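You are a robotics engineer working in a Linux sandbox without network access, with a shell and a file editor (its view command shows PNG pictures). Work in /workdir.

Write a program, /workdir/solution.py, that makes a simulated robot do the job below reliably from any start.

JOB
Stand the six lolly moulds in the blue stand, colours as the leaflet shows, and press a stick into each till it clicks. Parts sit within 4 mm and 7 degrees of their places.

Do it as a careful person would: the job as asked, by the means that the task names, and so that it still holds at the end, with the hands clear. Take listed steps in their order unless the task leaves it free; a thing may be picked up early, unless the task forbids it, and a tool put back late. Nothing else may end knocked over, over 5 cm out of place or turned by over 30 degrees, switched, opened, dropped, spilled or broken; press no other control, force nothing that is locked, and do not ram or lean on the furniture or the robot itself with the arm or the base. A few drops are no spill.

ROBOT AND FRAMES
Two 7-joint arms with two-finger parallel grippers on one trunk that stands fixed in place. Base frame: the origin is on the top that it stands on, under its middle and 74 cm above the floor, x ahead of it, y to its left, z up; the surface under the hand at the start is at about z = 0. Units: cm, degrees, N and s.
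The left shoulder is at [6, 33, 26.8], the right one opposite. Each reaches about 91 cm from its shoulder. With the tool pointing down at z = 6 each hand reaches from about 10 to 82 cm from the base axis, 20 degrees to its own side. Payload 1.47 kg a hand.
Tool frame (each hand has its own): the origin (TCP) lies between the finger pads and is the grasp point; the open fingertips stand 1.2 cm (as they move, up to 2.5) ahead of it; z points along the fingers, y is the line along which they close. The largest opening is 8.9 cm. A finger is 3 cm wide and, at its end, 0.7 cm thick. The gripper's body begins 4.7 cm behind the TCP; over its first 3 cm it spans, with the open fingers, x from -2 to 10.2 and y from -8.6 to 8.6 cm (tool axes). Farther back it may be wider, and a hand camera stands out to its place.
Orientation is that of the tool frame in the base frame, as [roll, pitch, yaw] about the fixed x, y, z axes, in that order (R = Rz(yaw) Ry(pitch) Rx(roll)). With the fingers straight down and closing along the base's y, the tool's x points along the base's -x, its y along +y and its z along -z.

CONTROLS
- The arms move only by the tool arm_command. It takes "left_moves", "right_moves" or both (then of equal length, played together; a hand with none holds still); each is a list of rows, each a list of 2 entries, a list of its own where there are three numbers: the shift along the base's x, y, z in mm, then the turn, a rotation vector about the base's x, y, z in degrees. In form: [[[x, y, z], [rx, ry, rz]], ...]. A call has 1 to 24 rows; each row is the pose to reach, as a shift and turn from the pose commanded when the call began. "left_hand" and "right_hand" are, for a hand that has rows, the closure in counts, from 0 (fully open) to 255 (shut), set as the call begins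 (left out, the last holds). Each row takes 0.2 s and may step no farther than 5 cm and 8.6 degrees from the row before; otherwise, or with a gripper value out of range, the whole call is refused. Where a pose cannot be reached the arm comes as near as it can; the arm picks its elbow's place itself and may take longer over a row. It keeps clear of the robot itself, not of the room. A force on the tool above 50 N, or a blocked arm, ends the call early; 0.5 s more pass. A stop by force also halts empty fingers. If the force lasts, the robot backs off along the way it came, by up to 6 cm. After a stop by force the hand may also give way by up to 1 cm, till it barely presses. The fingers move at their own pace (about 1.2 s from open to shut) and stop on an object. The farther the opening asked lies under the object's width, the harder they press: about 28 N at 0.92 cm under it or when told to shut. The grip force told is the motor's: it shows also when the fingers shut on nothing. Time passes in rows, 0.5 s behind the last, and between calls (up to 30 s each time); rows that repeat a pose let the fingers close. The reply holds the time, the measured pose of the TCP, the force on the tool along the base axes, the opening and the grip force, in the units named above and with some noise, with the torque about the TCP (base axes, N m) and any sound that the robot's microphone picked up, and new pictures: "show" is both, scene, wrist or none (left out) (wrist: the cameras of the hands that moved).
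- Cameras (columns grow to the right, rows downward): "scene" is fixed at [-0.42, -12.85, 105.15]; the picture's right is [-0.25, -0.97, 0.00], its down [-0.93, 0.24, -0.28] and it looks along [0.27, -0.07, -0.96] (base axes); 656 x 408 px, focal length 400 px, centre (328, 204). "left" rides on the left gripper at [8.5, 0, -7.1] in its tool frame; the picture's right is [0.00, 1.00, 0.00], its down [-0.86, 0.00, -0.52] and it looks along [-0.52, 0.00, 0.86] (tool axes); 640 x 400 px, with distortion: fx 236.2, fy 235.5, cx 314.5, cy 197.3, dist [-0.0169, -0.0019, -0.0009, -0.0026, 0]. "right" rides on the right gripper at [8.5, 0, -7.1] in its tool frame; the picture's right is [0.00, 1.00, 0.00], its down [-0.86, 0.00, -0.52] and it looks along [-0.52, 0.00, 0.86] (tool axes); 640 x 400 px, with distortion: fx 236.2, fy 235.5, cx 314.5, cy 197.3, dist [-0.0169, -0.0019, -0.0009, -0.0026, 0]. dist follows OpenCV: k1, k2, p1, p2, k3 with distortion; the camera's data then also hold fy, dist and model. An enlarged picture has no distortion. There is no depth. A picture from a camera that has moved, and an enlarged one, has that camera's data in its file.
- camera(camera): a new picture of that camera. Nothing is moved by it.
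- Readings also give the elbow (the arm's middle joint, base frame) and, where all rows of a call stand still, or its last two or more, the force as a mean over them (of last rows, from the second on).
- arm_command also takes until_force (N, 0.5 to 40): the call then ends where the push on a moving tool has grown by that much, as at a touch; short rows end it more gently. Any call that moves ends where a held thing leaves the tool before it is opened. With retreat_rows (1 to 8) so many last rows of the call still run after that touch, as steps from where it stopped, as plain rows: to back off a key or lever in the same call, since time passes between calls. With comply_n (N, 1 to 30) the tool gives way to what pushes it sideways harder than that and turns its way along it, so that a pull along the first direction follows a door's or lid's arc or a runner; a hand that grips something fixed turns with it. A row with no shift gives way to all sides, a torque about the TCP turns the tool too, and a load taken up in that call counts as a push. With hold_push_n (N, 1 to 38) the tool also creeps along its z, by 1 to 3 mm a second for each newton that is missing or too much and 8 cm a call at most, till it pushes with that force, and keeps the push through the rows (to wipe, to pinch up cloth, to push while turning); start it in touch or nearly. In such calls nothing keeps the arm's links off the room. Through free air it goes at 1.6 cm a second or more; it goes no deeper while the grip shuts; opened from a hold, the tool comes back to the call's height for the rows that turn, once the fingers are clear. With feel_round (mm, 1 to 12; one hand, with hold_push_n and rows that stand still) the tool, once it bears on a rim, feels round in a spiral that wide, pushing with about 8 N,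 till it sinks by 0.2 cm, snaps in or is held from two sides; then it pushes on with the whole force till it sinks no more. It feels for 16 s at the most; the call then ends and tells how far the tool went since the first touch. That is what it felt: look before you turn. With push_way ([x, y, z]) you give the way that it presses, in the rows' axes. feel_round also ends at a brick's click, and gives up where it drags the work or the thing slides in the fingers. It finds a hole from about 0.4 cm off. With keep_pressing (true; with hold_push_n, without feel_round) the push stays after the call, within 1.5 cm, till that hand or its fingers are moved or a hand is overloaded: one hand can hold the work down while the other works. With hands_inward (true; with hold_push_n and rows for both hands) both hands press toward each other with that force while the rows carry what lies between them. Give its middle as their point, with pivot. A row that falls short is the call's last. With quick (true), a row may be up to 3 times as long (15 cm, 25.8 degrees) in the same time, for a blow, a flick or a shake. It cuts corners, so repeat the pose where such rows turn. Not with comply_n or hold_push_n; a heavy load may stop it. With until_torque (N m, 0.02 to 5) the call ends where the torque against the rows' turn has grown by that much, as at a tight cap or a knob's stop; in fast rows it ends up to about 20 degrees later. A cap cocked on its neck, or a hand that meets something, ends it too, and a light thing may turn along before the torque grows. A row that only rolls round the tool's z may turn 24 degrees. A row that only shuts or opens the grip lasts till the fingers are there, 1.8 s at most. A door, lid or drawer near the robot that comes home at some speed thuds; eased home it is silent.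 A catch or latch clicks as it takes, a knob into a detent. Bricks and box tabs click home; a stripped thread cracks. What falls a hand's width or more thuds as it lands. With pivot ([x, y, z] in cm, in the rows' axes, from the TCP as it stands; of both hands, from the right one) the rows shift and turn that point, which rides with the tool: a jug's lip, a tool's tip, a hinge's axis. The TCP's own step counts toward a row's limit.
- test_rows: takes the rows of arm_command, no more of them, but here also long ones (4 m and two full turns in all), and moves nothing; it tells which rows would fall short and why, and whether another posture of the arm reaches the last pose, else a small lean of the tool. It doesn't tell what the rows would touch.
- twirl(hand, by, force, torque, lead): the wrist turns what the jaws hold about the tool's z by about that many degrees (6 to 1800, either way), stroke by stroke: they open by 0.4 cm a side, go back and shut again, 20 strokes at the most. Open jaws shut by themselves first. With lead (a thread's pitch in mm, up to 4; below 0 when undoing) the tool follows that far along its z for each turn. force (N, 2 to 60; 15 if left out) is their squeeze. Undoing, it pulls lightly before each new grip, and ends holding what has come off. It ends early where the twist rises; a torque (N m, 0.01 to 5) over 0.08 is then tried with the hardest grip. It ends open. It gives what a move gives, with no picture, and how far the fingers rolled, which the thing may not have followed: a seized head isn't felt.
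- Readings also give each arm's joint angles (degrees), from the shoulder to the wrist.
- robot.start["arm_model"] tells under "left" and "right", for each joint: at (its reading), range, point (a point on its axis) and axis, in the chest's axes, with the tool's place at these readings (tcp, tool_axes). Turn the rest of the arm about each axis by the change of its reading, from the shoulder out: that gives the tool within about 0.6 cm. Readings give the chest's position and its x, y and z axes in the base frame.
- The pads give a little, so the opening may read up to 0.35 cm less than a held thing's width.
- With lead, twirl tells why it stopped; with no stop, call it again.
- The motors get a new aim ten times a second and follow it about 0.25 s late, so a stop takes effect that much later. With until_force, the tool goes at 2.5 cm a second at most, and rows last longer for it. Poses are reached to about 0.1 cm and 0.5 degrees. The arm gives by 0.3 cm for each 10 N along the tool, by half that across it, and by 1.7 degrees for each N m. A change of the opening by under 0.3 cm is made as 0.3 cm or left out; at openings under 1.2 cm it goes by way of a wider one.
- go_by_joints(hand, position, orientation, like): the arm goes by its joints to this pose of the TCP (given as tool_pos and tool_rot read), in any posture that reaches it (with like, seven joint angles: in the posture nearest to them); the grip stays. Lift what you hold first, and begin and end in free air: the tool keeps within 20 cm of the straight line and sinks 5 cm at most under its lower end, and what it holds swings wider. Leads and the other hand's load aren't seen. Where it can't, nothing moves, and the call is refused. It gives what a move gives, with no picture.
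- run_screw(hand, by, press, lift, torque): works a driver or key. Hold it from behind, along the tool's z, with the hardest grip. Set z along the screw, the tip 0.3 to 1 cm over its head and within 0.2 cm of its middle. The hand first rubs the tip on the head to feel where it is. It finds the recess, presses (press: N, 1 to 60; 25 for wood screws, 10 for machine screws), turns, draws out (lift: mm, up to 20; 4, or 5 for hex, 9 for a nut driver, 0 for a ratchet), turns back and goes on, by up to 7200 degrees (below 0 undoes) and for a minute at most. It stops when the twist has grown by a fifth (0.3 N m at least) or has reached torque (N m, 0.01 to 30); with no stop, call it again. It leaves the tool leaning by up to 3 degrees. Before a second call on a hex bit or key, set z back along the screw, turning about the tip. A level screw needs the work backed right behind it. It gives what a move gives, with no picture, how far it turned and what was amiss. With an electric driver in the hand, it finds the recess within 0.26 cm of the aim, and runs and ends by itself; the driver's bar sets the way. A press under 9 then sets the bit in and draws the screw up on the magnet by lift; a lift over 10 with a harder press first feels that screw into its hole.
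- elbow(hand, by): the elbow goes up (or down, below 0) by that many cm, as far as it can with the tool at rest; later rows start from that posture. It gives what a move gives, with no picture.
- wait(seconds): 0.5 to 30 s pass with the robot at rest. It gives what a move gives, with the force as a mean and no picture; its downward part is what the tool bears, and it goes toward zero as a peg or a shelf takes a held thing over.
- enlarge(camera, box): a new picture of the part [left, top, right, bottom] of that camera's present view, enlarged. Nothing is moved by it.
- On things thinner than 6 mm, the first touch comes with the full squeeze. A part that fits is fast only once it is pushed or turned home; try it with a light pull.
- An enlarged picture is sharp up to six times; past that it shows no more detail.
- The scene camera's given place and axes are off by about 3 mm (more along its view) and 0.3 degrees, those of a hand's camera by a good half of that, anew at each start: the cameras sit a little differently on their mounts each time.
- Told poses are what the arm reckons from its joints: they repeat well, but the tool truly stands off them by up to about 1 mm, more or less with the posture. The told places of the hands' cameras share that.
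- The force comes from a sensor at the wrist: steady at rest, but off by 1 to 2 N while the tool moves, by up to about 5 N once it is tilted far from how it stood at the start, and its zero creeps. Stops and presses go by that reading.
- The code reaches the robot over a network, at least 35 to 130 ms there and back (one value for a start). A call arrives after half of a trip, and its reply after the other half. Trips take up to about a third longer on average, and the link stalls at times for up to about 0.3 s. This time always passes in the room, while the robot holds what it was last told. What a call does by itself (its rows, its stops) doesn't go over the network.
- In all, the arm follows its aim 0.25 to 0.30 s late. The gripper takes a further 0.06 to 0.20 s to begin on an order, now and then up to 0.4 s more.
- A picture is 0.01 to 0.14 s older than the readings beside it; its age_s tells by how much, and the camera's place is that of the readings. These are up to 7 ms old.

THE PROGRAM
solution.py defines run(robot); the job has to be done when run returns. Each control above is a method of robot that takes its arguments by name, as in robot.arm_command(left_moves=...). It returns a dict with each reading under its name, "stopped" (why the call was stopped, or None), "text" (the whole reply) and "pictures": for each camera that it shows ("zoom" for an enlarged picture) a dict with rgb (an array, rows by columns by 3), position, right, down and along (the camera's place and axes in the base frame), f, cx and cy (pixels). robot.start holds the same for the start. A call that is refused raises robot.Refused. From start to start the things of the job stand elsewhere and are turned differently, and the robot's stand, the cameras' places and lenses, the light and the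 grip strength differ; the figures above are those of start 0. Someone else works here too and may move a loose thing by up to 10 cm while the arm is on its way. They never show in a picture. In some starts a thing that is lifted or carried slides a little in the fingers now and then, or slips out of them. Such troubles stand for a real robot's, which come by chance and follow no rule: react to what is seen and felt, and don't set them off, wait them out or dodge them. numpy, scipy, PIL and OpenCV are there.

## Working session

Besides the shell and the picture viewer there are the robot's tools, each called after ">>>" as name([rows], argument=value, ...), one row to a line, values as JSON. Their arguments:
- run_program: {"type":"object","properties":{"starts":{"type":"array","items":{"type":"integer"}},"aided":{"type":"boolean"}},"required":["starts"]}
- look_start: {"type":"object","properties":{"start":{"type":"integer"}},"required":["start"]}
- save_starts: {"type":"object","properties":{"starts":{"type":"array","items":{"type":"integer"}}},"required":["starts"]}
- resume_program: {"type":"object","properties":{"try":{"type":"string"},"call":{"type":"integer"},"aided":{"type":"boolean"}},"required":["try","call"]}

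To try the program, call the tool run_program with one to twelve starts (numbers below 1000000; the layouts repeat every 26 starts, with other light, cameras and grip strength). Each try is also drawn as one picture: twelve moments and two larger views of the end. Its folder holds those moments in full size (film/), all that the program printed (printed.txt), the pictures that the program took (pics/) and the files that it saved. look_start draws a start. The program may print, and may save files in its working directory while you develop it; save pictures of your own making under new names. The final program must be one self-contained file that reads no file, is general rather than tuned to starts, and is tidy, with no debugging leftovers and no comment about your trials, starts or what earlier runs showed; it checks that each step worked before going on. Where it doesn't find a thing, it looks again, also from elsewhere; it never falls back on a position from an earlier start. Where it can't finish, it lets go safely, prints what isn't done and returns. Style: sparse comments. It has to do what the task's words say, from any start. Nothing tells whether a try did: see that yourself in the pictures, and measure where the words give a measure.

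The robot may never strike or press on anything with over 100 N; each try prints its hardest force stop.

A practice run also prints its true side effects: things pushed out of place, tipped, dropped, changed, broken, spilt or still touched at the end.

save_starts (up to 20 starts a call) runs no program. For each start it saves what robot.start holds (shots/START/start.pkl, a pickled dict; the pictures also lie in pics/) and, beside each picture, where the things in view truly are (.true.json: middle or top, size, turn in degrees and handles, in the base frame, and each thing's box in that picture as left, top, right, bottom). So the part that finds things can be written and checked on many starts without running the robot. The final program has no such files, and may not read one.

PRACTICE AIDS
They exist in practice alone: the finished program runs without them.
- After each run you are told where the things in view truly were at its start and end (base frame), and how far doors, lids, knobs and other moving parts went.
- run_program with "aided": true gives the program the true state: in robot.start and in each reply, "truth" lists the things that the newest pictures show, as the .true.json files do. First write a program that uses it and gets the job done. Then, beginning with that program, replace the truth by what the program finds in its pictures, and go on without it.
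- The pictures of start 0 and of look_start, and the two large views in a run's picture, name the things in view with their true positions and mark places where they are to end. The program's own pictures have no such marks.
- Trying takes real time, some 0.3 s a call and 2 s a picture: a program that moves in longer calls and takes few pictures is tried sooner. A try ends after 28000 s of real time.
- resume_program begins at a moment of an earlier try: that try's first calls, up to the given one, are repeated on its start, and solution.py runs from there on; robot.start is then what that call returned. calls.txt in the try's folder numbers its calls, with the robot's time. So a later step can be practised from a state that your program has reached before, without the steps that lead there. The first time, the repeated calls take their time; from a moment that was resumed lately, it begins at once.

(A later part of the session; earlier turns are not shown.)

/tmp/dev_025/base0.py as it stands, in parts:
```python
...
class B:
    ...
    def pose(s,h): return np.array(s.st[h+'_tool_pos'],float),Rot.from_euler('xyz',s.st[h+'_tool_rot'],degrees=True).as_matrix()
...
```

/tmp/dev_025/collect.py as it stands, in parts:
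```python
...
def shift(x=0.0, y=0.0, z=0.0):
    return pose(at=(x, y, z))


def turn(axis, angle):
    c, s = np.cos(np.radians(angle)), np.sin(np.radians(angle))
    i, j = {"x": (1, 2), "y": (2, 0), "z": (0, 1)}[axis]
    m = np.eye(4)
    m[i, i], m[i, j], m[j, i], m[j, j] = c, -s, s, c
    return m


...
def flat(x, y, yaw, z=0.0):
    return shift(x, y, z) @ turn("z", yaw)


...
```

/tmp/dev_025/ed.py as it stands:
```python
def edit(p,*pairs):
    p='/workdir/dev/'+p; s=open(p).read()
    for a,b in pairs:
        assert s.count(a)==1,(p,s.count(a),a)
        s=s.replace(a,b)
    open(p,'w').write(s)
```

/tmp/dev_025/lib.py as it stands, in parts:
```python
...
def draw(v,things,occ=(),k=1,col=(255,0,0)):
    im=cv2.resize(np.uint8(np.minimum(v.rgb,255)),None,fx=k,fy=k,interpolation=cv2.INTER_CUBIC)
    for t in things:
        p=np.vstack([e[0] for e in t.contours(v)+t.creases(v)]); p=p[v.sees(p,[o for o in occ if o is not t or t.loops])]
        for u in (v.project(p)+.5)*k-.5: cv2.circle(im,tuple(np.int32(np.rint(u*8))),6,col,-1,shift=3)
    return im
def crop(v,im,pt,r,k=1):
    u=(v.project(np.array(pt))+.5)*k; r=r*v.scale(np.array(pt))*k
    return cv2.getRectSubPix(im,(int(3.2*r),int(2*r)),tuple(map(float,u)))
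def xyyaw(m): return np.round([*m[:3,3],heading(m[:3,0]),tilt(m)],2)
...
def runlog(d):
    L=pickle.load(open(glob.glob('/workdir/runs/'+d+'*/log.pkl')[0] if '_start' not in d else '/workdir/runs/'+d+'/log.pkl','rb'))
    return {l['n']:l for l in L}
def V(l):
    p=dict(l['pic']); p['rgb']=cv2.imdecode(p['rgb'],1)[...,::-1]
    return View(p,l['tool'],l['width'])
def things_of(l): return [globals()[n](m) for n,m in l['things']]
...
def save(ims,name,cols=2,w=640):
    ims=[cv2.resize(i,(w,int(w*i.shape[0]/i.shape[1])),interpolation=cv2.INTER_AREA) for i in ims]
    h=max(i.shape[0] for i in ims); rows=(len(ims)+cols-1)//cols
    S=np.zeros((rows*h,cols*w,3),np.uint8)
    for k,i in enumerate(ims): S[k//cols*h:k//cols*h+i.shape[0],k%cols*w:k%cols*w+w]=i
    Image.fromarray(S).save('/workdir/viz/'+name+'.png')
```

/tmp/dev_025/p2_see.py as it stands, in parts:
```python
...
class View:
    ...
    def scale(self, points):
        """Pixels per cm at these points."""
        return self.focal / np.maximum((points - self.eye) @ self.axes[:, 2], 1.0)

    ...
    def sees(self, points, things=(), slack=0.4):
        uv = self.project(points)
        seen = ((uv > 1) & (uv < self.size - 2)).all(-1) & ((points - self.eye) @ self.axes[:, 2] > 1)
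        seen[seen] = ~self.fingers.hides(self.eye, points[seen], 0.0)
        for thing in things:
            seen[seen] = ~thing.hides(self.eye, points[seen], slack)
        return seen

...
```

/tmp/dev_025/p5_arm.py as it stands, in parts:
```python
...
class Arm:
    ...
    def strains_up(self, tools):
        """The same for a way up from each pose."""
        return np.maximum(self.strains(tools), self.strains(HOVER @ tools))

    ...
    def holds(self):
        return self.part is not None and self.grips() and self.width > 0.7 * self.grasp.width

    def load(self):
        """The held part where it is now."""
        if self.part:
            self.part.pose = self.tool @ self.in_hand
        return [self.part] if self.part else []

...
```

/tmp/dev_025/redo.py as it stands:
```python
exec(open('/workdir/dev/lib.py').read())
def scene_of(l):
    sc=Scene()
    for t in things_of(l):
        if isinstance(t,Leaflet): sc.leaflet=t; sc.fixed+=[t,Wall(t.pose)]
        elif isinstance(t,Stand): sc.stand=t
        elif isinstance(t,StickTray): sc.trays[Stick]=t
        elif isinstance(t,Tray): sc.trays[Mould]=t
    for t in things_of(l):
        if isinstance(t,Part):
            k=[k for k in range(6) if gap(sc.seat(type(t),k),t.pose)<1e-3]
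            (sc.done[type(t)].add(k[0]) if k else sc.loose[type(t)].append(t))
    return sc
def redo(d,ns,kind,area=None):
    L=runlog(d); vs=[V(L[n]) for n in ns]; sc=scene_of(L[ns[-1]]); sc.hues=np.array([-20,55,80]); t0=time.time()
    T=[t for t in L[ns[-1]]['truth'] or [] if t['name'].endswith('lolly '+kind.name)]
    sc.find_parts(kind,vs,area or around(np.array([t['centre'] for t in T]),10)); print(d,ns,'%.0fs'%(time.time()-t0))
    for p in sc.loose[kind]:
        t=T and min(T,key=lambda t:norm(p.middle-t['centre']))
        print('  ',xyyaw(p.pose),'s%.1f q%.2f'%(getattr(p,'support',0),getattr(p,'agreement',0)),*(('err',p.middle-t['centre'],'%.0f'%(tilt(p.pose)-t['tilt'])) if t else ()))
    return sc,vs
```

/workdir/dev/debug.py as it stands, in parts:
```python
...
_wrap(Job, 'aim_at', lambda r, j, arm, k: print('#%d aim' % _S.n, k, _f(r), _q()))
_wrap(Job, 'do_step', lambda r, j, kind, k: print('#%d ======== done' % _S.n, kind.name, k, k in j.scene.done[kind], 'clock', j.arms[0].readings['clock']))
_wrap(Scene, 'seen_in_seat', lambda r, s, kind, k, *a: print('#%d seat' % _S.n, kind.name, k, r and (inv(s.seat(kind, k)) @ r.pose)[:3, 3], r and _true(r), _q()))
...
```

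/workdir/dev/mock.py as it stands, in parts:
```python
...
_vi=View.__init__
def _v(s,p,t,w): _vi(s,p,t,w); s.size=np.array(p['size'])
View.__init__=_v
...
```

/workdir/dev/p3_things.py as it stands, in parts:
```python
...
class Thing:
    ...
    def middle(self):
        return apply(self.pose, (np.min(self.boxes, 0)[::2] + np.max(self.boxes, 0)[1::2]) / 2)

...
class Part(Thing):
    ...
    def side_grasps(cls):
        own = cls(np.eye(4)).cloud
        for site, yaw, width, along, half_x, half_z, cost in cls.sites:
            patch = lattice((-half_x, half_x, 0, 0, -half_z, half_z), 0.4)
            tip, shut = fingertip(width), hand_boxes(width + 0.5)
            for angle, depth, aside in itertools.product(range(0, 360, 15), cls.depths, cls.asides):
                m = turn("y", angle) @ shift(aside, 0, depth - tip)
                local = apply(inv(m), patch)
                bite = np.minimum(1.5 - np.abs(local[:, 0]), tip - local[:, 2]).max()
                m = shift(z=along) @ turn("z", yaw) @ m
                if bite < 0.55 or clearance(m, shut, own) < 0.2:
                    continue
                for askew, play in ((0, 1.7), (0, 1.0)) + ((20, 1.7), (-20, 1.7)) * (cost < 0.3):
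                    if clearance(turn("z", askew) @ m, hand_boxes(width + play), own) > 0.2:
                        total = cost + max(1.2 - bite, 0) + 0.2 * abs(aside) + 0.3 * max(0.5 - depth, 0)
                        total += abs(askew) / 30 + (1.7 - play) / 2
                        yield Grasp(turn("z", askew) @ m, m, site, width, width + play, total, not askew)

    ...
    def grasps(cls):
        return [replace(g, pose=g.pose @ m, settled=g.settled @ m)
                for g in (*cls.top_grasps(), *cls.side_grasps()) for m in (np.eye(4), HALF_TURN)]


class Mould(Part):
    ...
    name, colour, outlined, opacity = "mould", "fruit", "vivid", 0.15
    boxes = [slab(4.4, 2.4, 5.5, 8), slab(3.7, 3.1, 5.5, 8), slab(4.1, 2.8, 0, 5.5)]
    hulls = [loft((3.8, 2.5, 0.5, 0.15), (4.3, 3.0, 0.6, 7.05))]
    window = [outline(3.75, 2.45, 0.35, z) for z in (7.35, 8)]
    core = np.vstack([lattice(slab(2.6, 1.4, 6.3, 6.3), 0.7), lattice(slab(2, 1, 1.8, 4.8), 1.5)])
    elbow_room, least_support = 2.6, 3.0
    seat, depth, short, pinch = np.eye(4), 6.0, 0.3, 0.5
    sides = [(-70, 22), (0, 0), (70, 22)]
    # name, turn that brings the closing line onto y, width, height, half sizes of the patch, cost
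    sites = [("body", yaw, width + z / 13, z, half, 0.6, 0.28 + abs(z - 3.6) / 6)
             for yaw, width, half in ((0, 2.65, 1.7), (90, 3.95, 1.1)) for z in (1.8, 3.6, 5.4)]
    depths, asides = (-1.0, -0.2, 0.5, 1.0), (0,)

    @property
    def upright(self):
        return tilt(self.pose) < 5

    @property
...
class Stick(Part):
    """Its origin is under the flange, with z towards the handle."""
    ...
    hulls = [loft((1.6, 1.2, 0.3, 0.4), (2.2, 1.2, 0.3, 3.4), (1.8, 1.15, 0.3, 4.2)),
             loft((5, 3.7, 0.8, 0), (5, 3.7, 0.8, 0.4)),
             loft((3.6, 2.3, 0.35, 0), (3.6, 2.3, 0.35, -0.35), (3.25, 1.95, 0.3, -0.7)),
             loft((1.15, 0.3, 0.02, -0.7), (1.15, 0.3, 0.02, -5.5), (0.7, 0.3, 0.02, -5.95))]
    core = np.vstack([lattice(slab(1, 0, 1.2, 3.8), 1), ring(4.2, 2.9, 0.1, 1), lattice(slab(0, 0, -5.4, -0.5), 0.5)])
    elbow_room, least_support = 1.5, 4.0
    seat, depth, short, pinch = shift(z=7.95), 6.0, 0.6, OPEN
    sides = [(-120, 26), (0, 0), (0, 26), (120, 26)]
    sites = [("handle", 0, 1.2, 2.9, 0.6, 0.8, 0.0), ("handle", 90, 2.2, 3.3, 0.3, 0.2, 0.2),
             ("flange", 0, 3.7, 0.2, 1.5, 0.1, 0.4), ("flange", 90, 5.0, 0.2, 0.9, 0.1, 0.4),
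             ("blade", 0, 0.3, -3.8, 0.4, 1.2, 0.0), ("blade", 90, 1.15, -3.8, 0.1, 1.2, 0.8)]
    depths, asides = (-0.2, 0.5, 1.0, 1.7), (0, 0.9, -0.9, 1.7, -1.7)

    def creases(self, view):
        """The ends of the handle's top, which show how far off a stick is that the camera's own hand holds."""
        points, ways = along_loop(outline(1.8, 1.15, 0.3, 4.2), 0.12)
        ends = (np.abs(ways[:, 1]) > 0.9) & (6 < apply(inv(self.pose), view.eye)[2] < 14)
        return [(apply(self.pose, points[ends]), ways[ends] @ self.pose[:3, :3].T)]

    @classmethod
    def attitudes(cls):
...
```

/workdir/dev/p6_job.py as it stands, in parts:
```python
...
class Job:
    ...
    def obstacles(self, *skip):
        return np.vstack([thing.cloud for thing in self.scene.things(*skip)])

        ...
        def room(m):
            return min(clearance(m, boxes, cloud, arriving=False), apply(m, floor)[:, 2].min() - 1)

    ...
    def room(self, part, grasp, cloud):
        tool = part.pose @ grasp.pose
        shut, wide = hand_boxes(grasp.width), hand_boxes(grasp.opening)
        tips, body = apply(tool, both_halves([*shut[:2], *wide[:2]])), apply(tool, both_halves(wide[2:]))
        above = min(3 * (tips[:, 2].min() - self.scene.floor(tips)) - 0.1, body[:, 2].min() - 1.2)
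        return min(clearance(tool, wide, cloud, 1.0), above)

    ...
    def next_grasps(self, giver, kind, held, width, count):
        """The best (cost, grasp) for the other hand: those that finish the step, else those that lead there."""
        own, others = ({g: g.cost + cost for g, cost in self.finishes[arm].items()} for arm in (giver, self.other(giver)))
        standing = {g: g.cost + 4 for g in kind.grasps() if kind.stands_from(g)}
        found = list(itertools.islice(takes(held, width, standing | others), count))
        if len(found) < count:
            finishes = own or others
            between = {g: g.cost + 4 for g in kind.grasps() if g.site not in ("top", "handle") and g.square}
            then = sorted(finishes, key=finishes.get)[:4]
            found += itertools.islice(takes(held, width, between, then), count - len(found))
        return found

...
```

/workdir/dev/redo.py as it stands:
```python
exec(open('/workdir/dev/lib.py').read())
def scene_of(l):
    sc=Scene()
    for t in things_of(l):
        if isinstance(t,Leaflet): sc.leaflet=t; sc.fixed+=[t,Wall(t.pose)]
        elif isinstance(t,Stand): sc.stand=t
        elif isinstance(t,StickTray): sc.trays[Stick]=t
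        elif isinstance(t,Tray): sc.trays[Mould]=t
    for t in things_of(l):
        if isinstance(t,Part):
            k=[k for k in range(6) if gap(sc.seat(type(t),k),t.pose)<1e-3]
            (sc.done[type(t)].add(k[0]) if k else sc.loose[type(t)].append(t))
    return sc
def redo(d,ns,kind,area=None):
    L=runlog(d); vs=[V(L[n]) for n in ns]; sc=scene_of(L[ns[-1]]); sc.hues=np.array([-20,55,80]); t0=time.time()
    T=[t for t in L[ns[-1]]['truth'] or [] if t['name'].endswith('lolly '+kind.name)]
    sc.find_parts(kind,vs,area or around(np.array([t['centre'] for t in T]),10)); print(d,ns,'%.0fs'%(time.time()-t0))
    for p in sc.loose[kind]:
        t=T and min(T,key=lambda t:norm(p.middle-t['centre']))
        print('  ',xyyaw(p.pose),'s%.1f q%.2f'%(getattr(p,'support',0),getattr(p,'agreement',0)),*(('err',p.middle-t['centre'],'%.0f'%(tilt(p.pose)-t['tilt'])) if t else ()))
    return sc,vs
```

>>> run_program(starts=[53,55,56,57,61,69], aided=true)

```text
start 53: the program ran to its end; ended at 2903 s after 1401 calls; force stops 0; side effects: none; picture: runs/026_start53/film.png
truly, at the start (base frame, cm): lolly stand middle [35.3, -30.3, 1.8], turned 28.0 degrees; carrot lolly mould middle [43.8, -1.9, 4.5], turned 92.0 degrees; mango lolly mould middle [40.4, -10.8, 4.5], turned -95.0 degrees; berry lolly mould middle [44.0, 6.1, 4.5], turned -100.0 degrees; carrot lolly mould middle [35.5, -6.8, 4.5], turned -125.0 degrees; mango lolly mould middle [37.3, 5.3, 4.5], turned -31.0 degrees; berry lolly mould middle [27.8, -3.0, 4.5], turned 42.0 degrees; lolly stick middle [42.1, -46.2, 2.6], turned -164.0 degrees; lolly stick middle [29.5, -67.0, 2.6], turned 14.0 degrees; lolly stick middle [37.5, -63.6, 2.6], turned -49.0 degrees; lolly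 stick middle [33.6, -48.0, 2.6], turned 45.0 degrees; lolly stick middle [30.8, -56.5, 6.0], turned -90.0 degrees; lolly stick middle [22.7, -46.5, 2.1], turned -116.0 degrees; white mould tray middle [36.0, -2.9, 0.7], turned -95.0 degrees; smoothie lollies leaflet middle [60.9, -29.0, 13.3], turned -92.0 degrees; white stick tray middle [35.8, -56.5, 3.1], turned -90.0 degrees
truly, at the end (base frame, cm): lolly stand middle [35.2, -30.4, 1.8], turned 28.0 degrees; carrot lolly mould middle [43.2, -30.2, 4.8], turned 28.0 degrees; mango lolly mould middle [33.5, -27.2, 4.8], turned 29.0 degrees; berry lolly mould middle [30.5, -37.0, 4.8], turned -151.0 degrees; carrot lolly mould middle [39.8, -23.8, 4.8], turned -152.0 degrees; mango lolly mould middle [36.9, -33.6, 4.8], turned -152.0 degrees; berry lolly mould middle [27.1, -30.7, 4.8], turned 28.0 degrees; lolly stick middle [43.2, -30.2, 7.9], turned 28.0 degrees; lolly stick middle [33.1, -32.1, 2.9], turned 107.0 degrees; lolly stick middle [30.5, -37.0, 7.9], turned 28.0 degrees; lolly stick middle [38.9, -28.5, 4.1], turned -6.0 degrees; lolly stick middle [39.8, -23.8, 7.9], turned -152.0 degrees; lolly stick middle [36.9, -33.6, 7.9], turned 28.0 degrees; smoothie lollies leaflet middle [60.9, -29.0, 13.3], turned -92.0 degrees; white stick tray middle [35.9, -56.2, 3.1], turned -90.0 degrees; white mould tray middle [36.0, -2.9, 0.7], turned -95.0 degrees
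Setback: the mould has left the hand.
Setback: dropped on purpose.
Setback: there is no room for the fingers at the mould.
Setback: dropped on purpose.
Setback: the stick has left the hand.
Setback: dropped on purpose.
cpu 726 pics 293

start 55: the program ran to its end; ended at 2214 s after 1122 calls; force stops 0; side effects: none; picture: runs/026_start55/film.png
truly, at the start (base frame, cm): lolly stand middle [37.4, -27.5, 1.8], turned -7.0 degrees; carrot lolly mould middle [42.5, -0.1, 4.5], turned -94.0 degrees; mango lolly mould middle [41.9, -7.6, 4.5], turned -94.0 degrees; berry lolly mould middle [43.1, 7.4, 4.5], turned -94.0 degrees; carrot lolly mould middle [20.8, -8.1, 4.0], turned -83.0 degrees; mango lolly mould middle [29.3, -6.1, 4.5], turned -126.0 degrees; berry lolly mould middle [36.8, -0.6, 4.5], turned -76.0 degrees; lolly stick middle [19.6, -53.4, 2.1], turned -41.0 degrees; lolly stick middle [34.9, -58.8, 2.6], turned 9.0 degrees; lolly stick middle [34.6, -64.0, 3.8], turned 96.0 degrees; lolly stick middle [28.4, -49.9, 6.0], turned -86.0 degrees; lolly stick middle [29.0, -57.4, 6.0], turned -86.0 degrees; lolly stick middle [34.9, -47.4, 2.6], turned -83.0 degrees; white mould tray middle [37.6, 0.3, 0.7], turned -94.0 degrees; smoothie lollies leaflet middle [61.6, -31.7, 13.3], turned -92.0 degrees
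truly, at the end (base frame, cm): lolly stand middle [37.4, -27.5, 1.8], turned -7.0 degrees; carrot lolly mould middle [29.8, -30.3, 4.8], turned -7.0 degrees; mango lolly mould middle [37.9, -24.0, 4.8], turned 173.0 degrees; berry lolly mould middle [44.1, -32.0, 4.8], turned 173.0 degrees; carrot lolly mould middle [30.7, -23.0, 4.8], turned 173.0 degrees; mango lolly mould middle [36.9, -31.0, 4.8], turned 173.0 degrees; berry lolly mould middle [45.0, -24.8, 4.8], turned 173.0 degrees; lolly stick middle [36.9, -31.0, 7.9], turned -7.0 degrees; lolly stick middle [29.8, -30.3, 7.9], turned -7.0 degrees; lolly stick middle [45.0, -24.8, 7.9], turned -6.0 degrees; lolly stick middle [44.1, -32.0, 7.9], turned -7.0 degrees; lolly stick middle [30.7, -23.0, 7.9], turned -7.0 degrees; lolly stick middle [37.9, -24.0, 7.9], turned 174.0 degrees; white stick tray middle [34.0, -57.0, 3.1], turned -86.0 degrees
Setback: dropped on purpose.
Setback: there is no way to take a mould.
Setback: there is no way to take a mould.
Setback: the mould has left the hand.
Setback: the mould is not to be seen in the hand.
Setback: dropped on purpose.
cpu 418 pics 222

start 56: the program ran to its end; ended at 2831 s after 1402 calls; force stops 0; side effects: lolly stick6 is still touched; picture: runs/026_start56/film.png
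truly, at the start (base frame, cm): lolly stand middle [32.1, -22.5, 1.8], turned -85.0 degrees; carrot lolly mould middle [36.7, 4.1, 4.5], turned 164.0 degrees; mango lolly mould middle [39.0, -4.4, 4.5], turned -92.0 degrees; berry lolly mould middle [39.0, 10.4, 4.5], turned 156.0 degrees; carrot lolly mould middle [16.6, 6.8, 4.0], turned 47.0 degrees; mango lolly mould middle [18.1, -0.6, 4.0], turned -99.0 degrees; berry lolly mould middle [27.1, -0.1, 4.5], turned 49.0 degrees; lolly stick middle [38.6, -40.6, 2.6], turned 7.0 degrees; lolly stick middle [33.8, -48.7, 2.6], turned 179.0 degrees; lolly stick middle [36.1, -59.2, 6.0], turned -92.0 degrees; lolly stick middle [18.7, -46.7, 1.8], turned 85.0 degrees; lolly stick middle [26.3, -51.4, 6.0], turned -92.0 degrees; lolly stick middle [28.8, -56.3, 2.6], turned 168.0 degrees; white mould tray middle [30.8, 3.5, 0.7], turned -90.0 degrees; smoothie lollies leaflet middle [56.6, -24.9, 13.3], turned -92.0 degrees; white stick tray middle [31.3, -51.6, 3.1], turned -92.0 degrees
truly, at the end (base frame, cm): lolly stand middle [31.9, -22.5, 1.8], turned -86.0 degrees; carrot lolly mould middle [28.0, -15.5, 4.8], turned 94.0 degrees; mango lolly mould middle [35.6, -22.3, 4.8], turned -86.0 degrees; berry lolly mould middle [28.8, -29.8, 4.8], turned 94.0 degrees; carrot lolly mould middle [35.1, -15.1, 4.8], turned 94.0 degrees; mango lolly mould middle [28.3, -22.7, 4.8], turned 94.0 degrees; berry lolly mould middle [36.1, -29.3, 4.8], turned 94.0 degrees; lolly stick middle [31.4, -18.6, 3.7], turned 103.0 degrees; lolly stick middle [35.6, -22.3, 7.9], turned 94.0 degrees; lolly stick middle [35.1, -15.1, 7.9], turned -86.0 degrees; lolly stick middle [28.0, -15.5, 7.9], turned 93.0 degrees; lolly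 stick middle [36.1, -29.3, 7.9], turned 94.0 degrees; lolly stick middle [28.4, -22.8, 16.6], turned 94.0 degrees; smoothie lollies leaflet middle [56.6, -24.9, 13.3], turned -92.0 degrees; white mould tray middle [30.8, 3.5, 0.7], turned -90.0 degrees; white stick tray middle [31.3, -51.6, 3.1], turned -92.0 degrees
Setback: dropped on purpose.
Setback: dropped on purpose.
Setback: there is no way to take a stick.
Setback: there is no way to take a stick.
Setback: dropped on purpose.
Setback: dropped on purpose.
cpu 619 pics 284

start 57: the program ran to its end; ended at 2697 s after 1401 calls; force stops 0; side effects: none; picture: runs/026_start57/film.png
truly, at the start (base frame, cm): lolly stand middle [36.8, -28.7, 1.8], turned -90.0 degrees; carrot lolly mould middle [40.8, -1.5, 4.5], turned -90.0 degrees; mango lolly mould middle [43.6, -10.5, 4.5], turned 128.0 degrees; berry lolly mould middle [40.8, 6.0, 4.5], turned -90.0 degrees; carrot lolly mould middle [35.5, -2.3, 4.5], turned 90.0 degrees; mango lolly mould middle [28.7, 2.1, 4.5], turned -178.0 degrees; berry lolly mould middle [20.4, -0.4, 4.0], turned 103.0 degrees; lolly stick middle [37.0, -54.2, 2.6], turned -180.0 degrees; lolly stick middle [36.5, -66.2, 2.6], turned -98.0 degrees; lolly stick middle [32.5, -46.2, 2.6], turned 177.0 degrees; lolly stick middle [27.3, -49.5, 2.5], turned -141.0 degrees; lolly stick middle [28.3, -59.5, 2.6], turned -2.0 degrees; lolly stick middle [29.2, -63.9, 6.0], turned -93.0 degrees; white mould tray middle [35.8, -1.5, 0.7], turned -90.0 degrees; white stick tray middle [34.6, -56.6, 3.1], turned -93.0 degrees; smoothie lollies leaflet middle [60.2, -29.1, 13.3], turned -93.0 degrees
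truly, at the end (base frame, cm): lolly stand middle [36.8, -28.6, 1.8], turned -90.0 degrees; carrot lolly mould middle [33.3, -21.4, 4.8], turned -90.0 degrees; mango lolly mould middle [33.3, -28.6, 4.8], turned 90.0 degrees; berry lolly mould middle [33.3, -35.7, 4.8], turned 90.0 degrees; carrot lolly mould middle [40.5, -21.3, 4.8], turned 90.0 degrees; mango lolly mould middle [40.5, -28.6, 4.8], turned -90.0 degrees; berry lolly mould middle [40.4, -35.8, 4.8], turned 90.0 degrees; lolly stick middle [33.3, -21.4, 7.9], turned 90.0 degrees; lolly stick middle [40.5, -28.6, 7.9], turned 89.0 degrees; lolly stick middle [36.8, -24.7, 4.1], turned -48.0 degrees; lolly stick middle [33.3, -28.6, 7.9], turned -89.0 degrees; lolly stick middle [40.4, -35.8, 7.9], turned 90.0 degrees; lolly stick middle [40.5, -21.3, 7.9], turned -90.0 degrees; smoothie lollies leaflet middle [60.2, -29.1, 13.3], turned -93.0 degrees; white mould tray middle [35.8, -1.5, 0.7], turned -90.0 degrees; white stick tray middle [34.6, -56.6, 3.1], turned -93.0 degrees
Setback: dropped on purpose.
Setback: the mould has left the hand.
Setback: dropped on purpose.
Setback: dropped on purpose.
Setback: there is no room for the fingers at the stick.
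Setback: there is no room for the fingers at the stick.
cpu 627 pics 300

start 61: the program ran to its end; ended at 1571 s after 757 calls; force stops 0; side effects: none; picture: runs/026_start61/film.png
truly, at the start (base frame, cm): lolly stand middle [40.5, -29.4, 1.8], turned -94.0 degrees; carrot lolly mould middle [42.3, -3.1, 4.5], turned -93.0 degrees; mango lolly mould middle [43.9, -12.6, 4.5], turned -53.0 degrees; berry lolly mould middle [42.7, 4.4, 4.5], turned -93.0 degrees; carrot lolly mould middle [36.0, -10.0, 4.5], turned -87.0 degrees; mango lolly mould middle [34.8, -2.8, 4.5], turned -46.0 degrees; berry lolly mould middle [20.5, -10.1, 4.0], turned 0.0 degrees; lolly stick middle [39.7, -49.1, 6.0], turned -91.0 degrees; lolly stick middle [41.5, -56.0, 5.9], turned -93.0 degrees; lolly stick middle [37.1, -61.6, 2.6], turned 180.0 degrees; lolly stick middle [27.8, -45.0, 2.6], turned -6.0 degrees; lolly stick middle [25.8, -57.9, 2.6], turned 64.0 degrees; lolly stick middle [32.1, -65.8, 2.6], turned 109.0 degrees; white mould tray middle [37.3, -2.8, 0.7], turned -93.0 degrees; smoothie lollies leaflet middle [61.3, -28.9, 13.3], turned -91.0 degrees
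truly, at the end (base frame, cm): lolly stand middle [40.5, -29.5, 1.8], turned -94.0 degrees; carrot lolly mould middle [37.3, -22.1, 4.8], turned -93.0 degrees; mango lolly mould middle [44.1, -29.7, 4.8], turned -94.0 degrees; berry lolly mould middle [43.5, -36.9, 4.8], turned -94.0 degrees; carrot lolly mould middle [44.6, -22.6, 4.8], turned -94.0 degrees; mango lolly mould middle [36.9, -29.3, 4.8], turned -94.0 degrees; berry lolly mould middle [36.3, -36.4, 4.8], turned 86.0 degrees; lolly stick middle [44.6, -22.6, 7.9], turned -94.0 degrees; lolly stick middle [44.1, -29.7, 7.9], turned 86.0 degrees; lolly stick middle [37.3, -22.1, 7.9], turned 86.0 degrees; lolly stick middle [36.3, -36.4, 7.9], turned 86.0 degrees; lolly stick middle [43.5, -36.9, 7.9], turned 86.0 degrees; lolly stick middle [36.9, -29.3, 7.9], turned 86.0 degrees; white stick tray middle [34.6, -56.6, 3.1], turned -90.0 degrees
Setback: dropped on purpose.
Setback: dropped on purpose.
Setback: dropped on purpose.
Setback: dropped on purpose.
cpu 243 pics 133

start 69: the program ran to its end; ended at 1958 s after 966 calls; force stops 0; side effects: none; picture: runs/026_start69/film.png
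truly, at the start (base frame, cm): lolly stand middle [34.0, -32.0, 1.8], turned -20.0 degrees; carrot lolly mould middle [41.9, -0.4, 4.5], turned -86.0 degrees; mango lolly mould middle [44.3, -9.0, 4.5], turned -13.0 degrees; berry lolly mould middle [40.4, 6.7, 4.5], turned 114.0 degrees; carrot lolly mould middle [21.1, -5.1, 4.0], turned 83.0 degrees; mango lolly mould middle [30.1, -2.8, 4.5], turned 110.0 degrees; berry lolly mould middle [38.0, -10.6, 4.5], turned 98.0 degrees; lolly stick middle [21.3, -54.1, 2.1], turned 16.0 degrees; lolly stick middle [40.8, -56.5, 6.0], turned -90.0 degrees; lolly stick middle [40.8, -48.9, 6.0], turned 75.0 degrees; lolly stick middle [30.8, -49.0, 6.0], turned -90.0 degrees; lolly stick middle [34.0, -55.2, 2.6], turned 160.0 degrees; lolly stick middle [27.6, -61.3, 2.6], turned 15.0 degrees; white mould tray middle [37.0, -0.7, 0.7], turned -86.0 degrees; smoothie lollies leaflet middle [61.7, -31.6, 13.3], turned -87.0 degrees
truly, at the end (base frame, cm): lolly stand middle [33.9, -32.1, 1.8], turned -19.0 degrees; carrot lolly mould middle [26.0, -33.1, 4.8], turned -19.0 degrees; mango lolly mould middle [32.8, -35.5, 4.8], turned -20.0 degrees; berry lolly mould middle [39.6, -37.9, 4.8], turned 161.0 degrees; carrot lolly mould middle [28.4, -26.3, 4.8], turned 160.0 degrees; mango lolly mould middle [35.2, -28.7, 4.8], turned -19.0 degrees; berry lolly mould middle [42.0, -31.1, 4.8], turned -20.0 degrees; lolly stick middle [26.0, -33.1, 7.9], turned 161.0 degrees; lolly stick middle [28.4, -26.3, 7.9], turned -20.0 degrees; lolly stick middle [42.0, -31.1, 7.9], turned -20.0 degrees; lolly stick middle [35.2, -28.7, 7.9], turned -19.0 degrees; lolly stick middle [32.8, -35.5, 7.9], turned -20.0 degrees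; lolly stick middle [39.6, -37.9, 7.9], turned 160.0 degrees; white stick tray middle [35.8, -56.5, 3.1], turned -90.0 degrees
Setback: dropped on purpose.
Setback: the mould has left the hand.
Setback: the mould has left the hand.
Setback: dropped on purpose.
Setback: dropped on purpose.
Setback: the stick has left the hand.
cpu 290 pics 170
```

```bash
cd /workdir; for s in 53 56 57; do echo "=== $s"; grep -E "Setback|UNSEAT|PUT|DROP|CRASH|==== done|closed" runs/026_start$s/log.txt | sed -n '/DROP stick/,$p' | sed -E 's/ open.*//; s/ clock.*//; s/Setback: /!/; s/======== //; s/there is //; s/\(.*//' | tr '\n' '|' | cut -c1-3300; echo; done
```

```text
=== 53
#260 DROP stick [ 32.28 -30.69  22.95]|!dropped on purpose.|#283 closed right flange 3.7|#292 PUT |#335 closed right handle 1.2|#345 closed left blade 0.3|!the stick has left the hand.|#446 closed right flange 5.0|#456 closed left blade 0.3|#468 closed right top 1.2|#483 done stick 0 True|#489 closed right blade 1.15|#499 closed left top 2.2|#517 done stick 1 True|#526 closed right flange 5.0|#536 closed left blade 0.3|#549 closed right top 1.2|#558 DROP stick [ 34.54 -28.39  20.23]|!dropped on purpose.|!no way to take a stick.|!no way to take a stick.|#647 UNSEAT 5|#653 closed right top 3.1|#660 PUT |!no way to take a stick.|!no way to take a stick.|#764 UNSEAT 2|#771 closed right top 3.1|!the mould has left the hand.|!no way to take a stick.|#856 UNSEAT 4|#862 closed right top 4.4|#870 PUT |!no way to take a stick.|!no way to take a stick.|#980 UNSEAT 3|#986 closed right top 4.4|#994 PUT |!no way to take a stick.|!no way to take a stick.|!no way to take a stick.|#1126 closed right top 4.4|#1138 done mould 3 True|#1146 closed right top 4.4|#1157 done mould 4 True|#1163 closed right top 3.1|#1173 done mould 2 True|#1179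 closed right top 3.1|#1190 done mould 5 True|#1196 closed right flange 5.0|#1207 closed left blade 0.3|#1221 closed right top 1.2|#1230 DROP stick [ 35.04 -28.24  23.2 ]|!dropped on purpose.|#1269 closed right flange 5.0|!the stick has left the hand.|#1306 closed right flange 5.0|#1316 closed left blade 0.3|#1329 closed right top 1.2|#1348 done stick 2 True|#1357 closed left blade 1.15|#1369 closed right top 1.2|#1383 done stick 3 True|!no way to take a stick.|!no way to take a stick.|CRASH Traceback |

=== 56
#240 DROP stick [ 33.98 -26.35  20.05]|!dropped on purpose.|!no way to take a stick.|!no way to take a stick.|#285 UNSEAT 4|#295 closed left top 3.1|#302 PUT |#335 closed right handle 2.2|#342 PUT |#383 closed left top 3.1|#393 done mould 4 True|#403 closed right top 1.2|#408 DROP stick [ 34.58 -17.    23.25]|!dropped on purpose.|#465 closed right blade 1.15|#475 closed left top 1.2|#485 DROP stick [ 29.8  -18.21  23.16]|!dropped on purpose.|!no way to take a stick.|!no way to take a stick.|#625 UNSEAT 3|#635 closed left top 3.1|#642 PUT |!no way to take a stick.|!no way to take a stick.|#789 UNSEAT 4|#798 closed left top 3.1|#808 PUT |!no room for the fingers at the stick.|!no room for the fingers at the stick.|#965 UNSEAT 0|#972 closed right top 3.1|#979 PUT |!the fingers met something on their way to the stick.|!the fingers met something on their way to the stick.|#1147 closed right top 3.1|#1157 done mould 0 True|#1163 closed right top 3.1|#1173 done mould 3 True|#1183 closed left top 3.1|#1193 done mould 4 True|#1199 closed left handle 2.2|#1209 closed right blade 0.3|#1222 closed left top 1.2|#1238 done stick 0 True|#1248 closed right flange 5.0|#1259 closed left top 1.2|#1275 done stick 1 True|#1282 closed left handle 2.2|#1292 closed right blade 0.3|#1305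 closed left top 1.2|#1321 done stick 2 True|#1332 closed right handle 2.2|#1342 closed left blade 0.3|#1358 closed right top 1.2|#1373 done stick 3 True|#1380 closed right flange 5.0|#1390 closed left top 1.2|CRASH Traceback |

=== 57
#302 DROP stick [ 33.94 -24.96  21.36]|!dropped on purpose.|#342 closed right handle 1.2|#349 PUT |#392 closed right top 1.2|#404 done stick 0 True|#410 closed right top 1.2|#417 DROP stick [ 34.75 -24.5   23.77]|!dropped on purpose.|!no room for the fingers at the stick.|!no room for the fingers at the stick.|#514 UNSEAT 1|#521 closed right top 3.1|!the mould has left the hand.|!no way to take a stick.|#593 UNSEAT 3|#603 closed left top 4.4|#610 PUT |!no way to take a stick.|!no way to take a stick.|#716 UNSEAT 4|#723 closed right top 4.4|#730 PUT |!no way to take a stick.|!no way to take a stick.|#849 UNSEAT 2|#855 closed right top 3.1|#863 PUT |#940 closed right handle 2.2|#948 PUT |#987 closed left top 4.4|#997 done mould 3 True|#997 done mould 1 True|#1008 closed right top 3.1|#1019 done mould 4 True|#1025 closed right top 3.1|#1036 done mould 2 True|#1042 closed right flange 5.0|#1053 closed left top 1.2|#1069 done stick 1 True|#1075 closed left blade 1.15|#1084 closed right top 1.2|#1101 done stick 2 True|#1107 closed right flange 5.0|#1117 closed left top 1.2|#1126 DROP stick [ 38.98 -26.77  21.17]|!dropped on purpose.|!no way to take a stick.|!no way to take a stick.|#1222 closed right flange 5.0|#1232 closed left top 1.2|#1246 done stick 3 True|#1255 closed right handle 2.2|#1265 closed left blade 0.3|#1278 closed right top 1.2|#1293 done stick 4 True|!no way to take a stick.|!no way to take a stick.|!no way to take a stick.|!no way to take a stick.|!no way to take a stick.|!no way to take a stick.|!no way to take a stick.|!no way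 to take a stick.|CRASH Traceback |
```

```bash
cd /workdir && cat > /tmp/t1.py <<'E'
exec(open('/workdir/dev/redo.py').read())
ims=[]
for d,n0,c in (('026_start53',1120,(33.1,-32.1,3)),('026_start53',1400,(38.9,-28.5,4)),('026_start56',1140,(31.4,-18.6,3.7)),('026_start57',1390,(36.8,-24.7,4))):
    L=runlog(d); ns=[n for n in L if n<n0 and V(L[n]).sees(np.array([c]))[0] and V(L[n]).scale(np.array(c))>11][-2:]
    for n in ns:
        v=V(L[n]); T=things_of(L[n]); S=[t for t in T if isinstance(t,Stick) and norm(t.middle-c)<4]
        print(d,n,[xyyaw(s.pose) for s in S],[t for t in L[n]['truth'] if 'stick' in t['name'] and norm(np.subtract(t['centre'],c))<3])
        ims.append(crop(v,draw(v,S,T,2),c,7,2))
save(ims,'a',4,380)
E
python /tmp/t1.py | cut -c1-250; grep -A3 "#771 closed" runs/026_start53/log.txt | cut -c1-200;  grep -A3 "#521 closed" runs/026_start57/log.txt | cut -c1-200
```

```text
026_start53 1112 [array([ 31.41, -31.61,   3.02, -61.18, 109.77])] [{'name': 'lolly stick', 'centre': [32.2, -31.3, 2.9], 'size': [5.0, 3.7, 10.2], 'yaw': 118.0, 'tilt': 109, 'foot_top_z': [-0.5, 6.4]}]
026_start53 1115 [array([ 31.41, -31.61,   3.02, -61.18, 109.77])] [{'name': 'lolly stick', 'centre': [32.2, -31.3, 2.9], 'size': [5.0, 3.7, 10.2], 'yaw': 118.0, 'tilt': 109, 'foot_top_z': [-0.5, 6.4]}]
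026_start53 1393 [array([ 39.16, -27.93,   4.81, 173.62,  53.73])] [{'name': 'lolly stick', 'centre': [38.9, -28.5, 4.1], 'size': [5.0, 3.7, 10.2], 'yaw': -6.0, 'tilt': 53, 'foot_top_z': [-1.4, 9.6]}]
026_start53 1397 [array([ 39.16, -27.93,   4.81, 173.62,  53.73])] [{'name': 'lolly stick', 'centre': [38.9, -28.5, 4.1], 'size': [5.0, 3.7, 10.2], 'yaw': -6.0, 'tilt': 53, 'foot_top_z': [-1.4, 9.6]}]
026_start56 1092 [array([ 30.6 , -18.76,   3.84, -76.88,  96.45])] [{'name': 'lolly stick', 'centre': [31.4, -18.7, 3.7], 'size': [5.0, 3.7, 10.2], 'yaw': 103.0, 'tilt': 96, 'foot_top_z': [0.1, 7.3]}]
026_start56 1130 [array([ 30.61, -18.79,   3.62, -78.53,  95.58])] [{'name': 'lolly stick', 'centre': [31.4, -18.7, 3.7], 'size': [5.0, 3.7, 10.2], 'yaw': 103.0, 'tilt': 96, 'foot_top_z': [0.1, 7.3]}]
026_start57 1384 [array([ 36.56, -25.4 ,   4.61, 131.4 ,  54.45])] [{'name': 'lolly stick', 'centre': [36.8, -24.7, 4.1], 'size': [5.0, 3.7, 10.2], 'yaw': -48.0, 'tilt': 54, 'foot_top_z': [-1.4, 9.6]}]
026_start57 1387 [array([ 36.56, -25.4 ,   4.61, 131.4 ,  54.45])] [{'name': 'lolly stick', 'centre': [36.8, -24.7, 4.1], 'size': [5.0, 3.7, 10.2], 'yaw': -48.0, 'tilt': 54, 'foot_top_z': [-1.4, 9.6]}]
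#771 closed right top 3.1 open 4.9 cost 0.45 room 1.00 w 3.05 (30.59 -37.03 9.21 y28 t179.6) j [2, -33, -15, 170, -11, 42, -29]
   #774 right uf None row 15 : the held thing left the tool;  ['heard: thud'] [35.03, -2.94, 19.97] [0.6, -0.1, 0.7] w 2.52
Setback: the mould has left the hand.
#787 found mould [ 1.64 25.64 -0.05 23.95] 
#521 closed right top 3.1 open 4.9 cost 1.60 room 0.27 w 3.08 (40.43 -27.90 9.91 y-89 t179.7) j [-39, -15, 48, 151, 18, 40, 83]
   #522 right uf None row 8 : the held thing left the tool;  [] [40.48, -27.8, 16.78] [0.0, 0.1, 0.0] w 2.56
Setback: the mould has left the hand.
#533 stand True (36.79 -28.55 0.11 y-90 t0.0) St0.44 St0.44
```

View /workdir/viz/a.png

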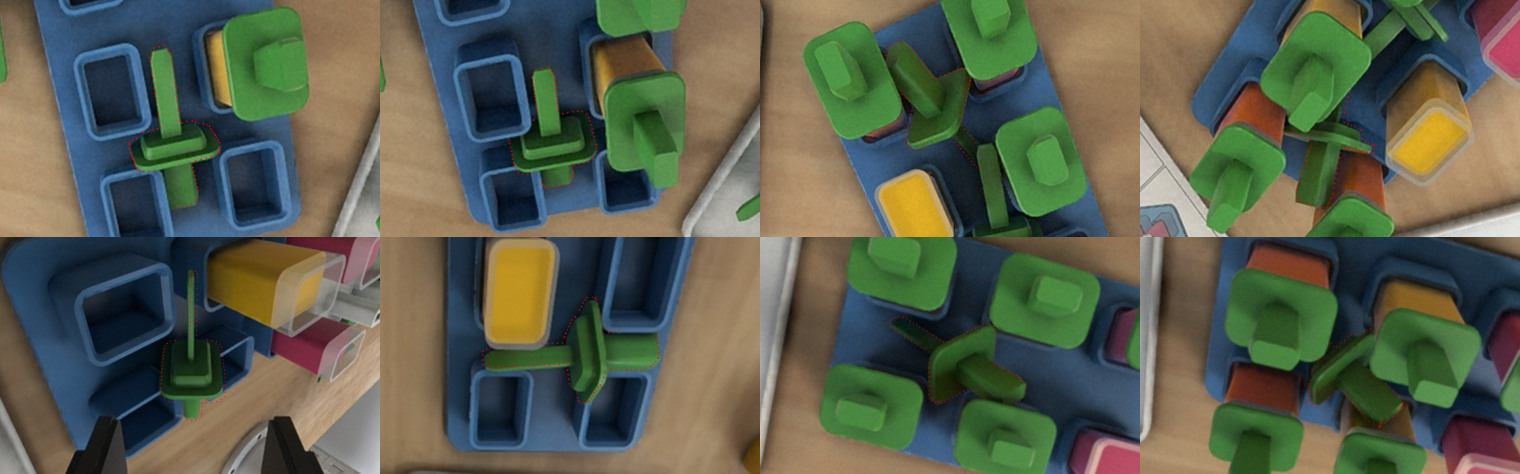

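```bash
cd /workdir && python - <<'E'
exec(open('dev/ed.py').read())
edit('p3_things.py',
("for site, yaw, width, along, half_x, half_z, cost in cls.sites:","for site, place, width, half_x, half_z, cost in cls.sites:"),
("""                m = shift(z=along) @ turn("z", yaw) @ m
""","""                m = place @ m
"""),
("""    # name, turn that brings the closing line onto y, width, height, half sizes of the patch, cost
    sites = [("body", yaw, width + z / 13, z, half, 0.6, 0.28 + abs(z - 3.6) / 6)""",
"""    # name, a frame with the closing line as y, width, half sizes of the patch, cost
    sites = [("body", flat(0, 0, yaw, z), width + z / 13, half, 0.6, 0.28 + abs(z - 3.6) / 6)"""),
("""    sites = [("handle", 0, 1.2, 2.9, 0.6, 0.8, 0.0), ("handle", 90, 2.2, 3.3, 0.3, 0.2, 0.2),
             ("flange", 0, 3.7, 0.2, 1.5, 0.1, 0.4), ("flange", 90, 5.0, 0.2, 0.9, 0.1, 0.4),
             ("blade", 0, 0.3, -3.8, 0.4, 1.2, 0.0), ("blade", 90, 1.15, -3.8, 0.1, 1.2, 0.8)]
    depths, asides = (-0.2, 0.5, 1.0, 1.7), (0, 0.9, -0.9, 1.7, -1.7)
""","""    sites = [("handle", shift(z=2.9), 1.2, 0.6, 0.8, 0.0), ("handle", flat(0, 0, 90, 3.3), 2.2, 0.3, 0.2, 0.2),
             ("flange", shift(z=0.2), 3.7, 1.5, 0.1, 0.4), ("flange", flat(0, 0, 90, 0.2), 5.0, 0.9, 0.1, 0.4),
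             ("blade", shift(z=-3.8), 0.3, 0.4, 1.2, 0.0), ("blade", flat(0, 0, 90, -3.8), 1.15, 0.1, 1.2, 0.8),
             ("rim", shift(z=-0.15) @ turn("x", 90), 1.08, 2.2, 1.7, 2.0)]
    depths, asides = (-1.1, -0.2, 0.5, 1.0, 1.7), (0, 0.9, -0.9, 1.7, -1.7)
"""))
edit('p5_arm.py',("self.width > 0.7 * self.grasp.width","self.width > self.grasp.width - 0.78"))
edit('p6_job.py',('''g.site not in ("top", "handle") and g.square''','''g.site in ("body", "flange", "blade") and g.square'''))
E
cat > /tmp/t2.py <<'E'
exec(open('/workdir/dev/redo.py').read())
t0=time.time(); print(Counter(g.site for g in Stick.grasps()),time.time()-t0)
def opts(d,n,c):
    L=runlog(d); sc=scene_of(L[n]); part=min(sc.loose[Stick],key=lambda p:norm(p.middle-c))
    class R: start=pickle.load(open('shots/1/start.pkl','rb')); Refused=Setback
    J=Job(R); J.scene=sc
    for a in J.arms: a.scene=sc
    cloud=J.obstacles(part); cloud=cloud[norm(cloud[:,:2]-part.middle[:2],axis=1)<32]
    gs=[g for g in part.grasps() if part.pose[2,:3]@g.pose[:3,2]<-.55]
    st=np.min([a.strains_up([part.pose@g.pose for g in gs]) for a in J.arms],0); gs=[g for g,s in zip(gs,st) if s<np.inf]
    rooms=np.array([J.room(part,g,cloud) for g in gs])
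    print(d,n,sc.done[Mould],sc.done[Stick],{s:round(max([r for g,r in zip(gs,rooms) if g.site==s],default=-9),2) for s in {g.site for g in gs}})
def last(d,n0): return [n for n in runlog(d) if n<=n0][-1]
for d,ns,c in (('026_start53',(647,764,856,980,1120),(33,-32,3)),('026_start53',(1400,),(38.9,-28.5,4)),('026_start56',(285,),(34,-26,3.7)),('026_start56',(625,789,965,1130),(31.4,-18.6,3.7)),('026_start57',(514,593,716,849),(35,-25,4)),('026_start57',(1390,),(36.8,-24.7,4))):
    for n in ns: opts(d,last(d,n),c)
E
python /tmp/t2.py | sed 's/np.float64//g'
```

```text
Counter({'blade': 2392, 'handle': 2384, 'flange': 2196, 'rim': 104, 'top': 40}) 0.6150960922241211
026_start53 647 {0, 1, 2, 3, 4, 5} {0, 1} {'rim': (-0.32), 'blade': (-1.11), 'flange': (-0.93), 'handle': (-0.93)}
026_start53 764 {0, 1, 2, 3, 4} {0, 1} {'rim': (-0.16), 'blade': (-0.97), 'flange': (-0.94), 'handle': (-0.66)}
026_start53 856 {0, 1, 3, 4} {0, 1} {'rim': (0.0), 'blade': (-1.22), 'flange': (-0.28), 'handle': (-0.52)}
026_start53 980 {0, 1, 3} {0, 1} {'rim': (0.03), 'blade': (-0.86), 'flange': (-0.3), 'handle': (-0.56)}
026_start53 1119 {0, 1} {0, 1} {'rim': (0.01), 'blade': (-0.97), 'flange': (-0.29), 'handle': (-0.56)}
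026_start53 1400 {0, 1, 2, 3, 4, 5} {0, 1, 2, 3} {'blade': (-1.12), 'top': (-0.7), 'flange': (-0.31), 'rim': (-0.91), 'handle': (-0.33)}
026_start56 285 {0, 1, 2, 3, 4, 5} set() {'rim': (-0.8), 'blade': (-0.94), 'flange': (-0.51), 'handle': (-0.34)}
026_start56 625 {0, 1, 2, 3, 4, 5} set() {'rim': (-0.58), 'blade': (-0.59), 'flange': (-0.34), 'handle': (-0.45)}
026_start56 789 {0, 1, 2, 4, 5} set() {'rim': (-0.66), 'blade': (-0.54), 'flange': (-0.29), 'handle': (-0.42)}
026_start56 965 {0, 1, 2, 5} set() {'rim': (0.14), 'blade': (-0.57), 'flange': (-0.25), 'handle': (-0.31)}
026_start56 1130 {1, 2, 5} set() {'rim': (0.23), 'blade': (-0.21), 'flange': (-0.14), 'handle': (-0.43)}
026_start57 514 {0, 1, 2, 3, 4, 5} {0} {'top': (-0.63), 'blade': (-1.19), 'flange': (-0.69), 'handle': (-0.29)}
026_start57 593 {0, 2, 3, 4, 5} {0} {'top': (-0.64), 'blade': (-1.18), 'flange': (-0.68), 'handle': (-0.31)}
026_start57 716 {0, 2, 4, 5} {0} {'top': (-0.63), 'blade': (-0.46), 'flange': (-0.73), 'handle': (-0.33)}
026_start57 849 {0, 2, 5} {0} {'top': (-0.67), 'blade': (-0.48), 'flange': (-0.71), 'handle': (-0.3)}
026_start57 1387 {0, 1, 2, 3, 4, 5} {0, 1, 2, 3, 4} {'blade': (-0.74), 'top': (-0.97), 'flange': (-1.13), 'rim': (-0.91), 'handle': (-0.64)}
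```

```bash
cd /workdir && python - <<'E'
exec(open('/workdir/dev/redo.py').read())
print(Counter(g.site for g in Stick.side_grasps()))
Stick.depths=Stick.depths[1:]
print(Counter(g.site for g in Stick.side_grasps()))
E
sed -i 's/^def _v(s,p,t,w): _vi(s,p,t,w)/def _v(s,p,t,w,*c): _vi(s,p,t,w)/' dev/mock.py
(timeout 560 python dev/mock.py "[0,2,5,8,13,14,25]" 0 2>&1 | cut -c1-200) 
```

```text
Counter({'blade': 1196, 'handle': 1192, 'flange': 1098, 'rim': 52})
Counter({'blade': 1196, 'handle': 1192, 'flange': 1098})
0 0 ok [] calls 349 clock 622 ho 5 unw 16 cpu 22 stand [ 28. -29. -90.]
2 0 ok [] calls 332 clock 590 ho 4 unw 12 cpu 20 stand [ 41. -21.  36.]
5 0 ok [] calls 352 clock 606 ho 6 unw 8 cpu 21 stand [ 37. -29. -89.]
8 0 ok [] calls 355 clock 642 ho 5 unw 12 cpu 20 stand [ 30. -29. -94.]
13 0 ok [] calls 324 clock 553 ho 2 unw 10 cpu 21 stand [31. -1. -9.] 
     #87 hit Hand by right -0.4 
     #88 Setback there is no way to put the mould in 
     #88 hit Hand by right -0.4 
     #93 put down mould
14 0 ok [] calls 329 clock 579 ho 4 unw 7 cpu 20 stand [ 25. -29. -86.]
25 0 ok [] calls 386 clock 694 ho 8 unw 11 cpu 26 stand [ 38. -29. -87.]
```

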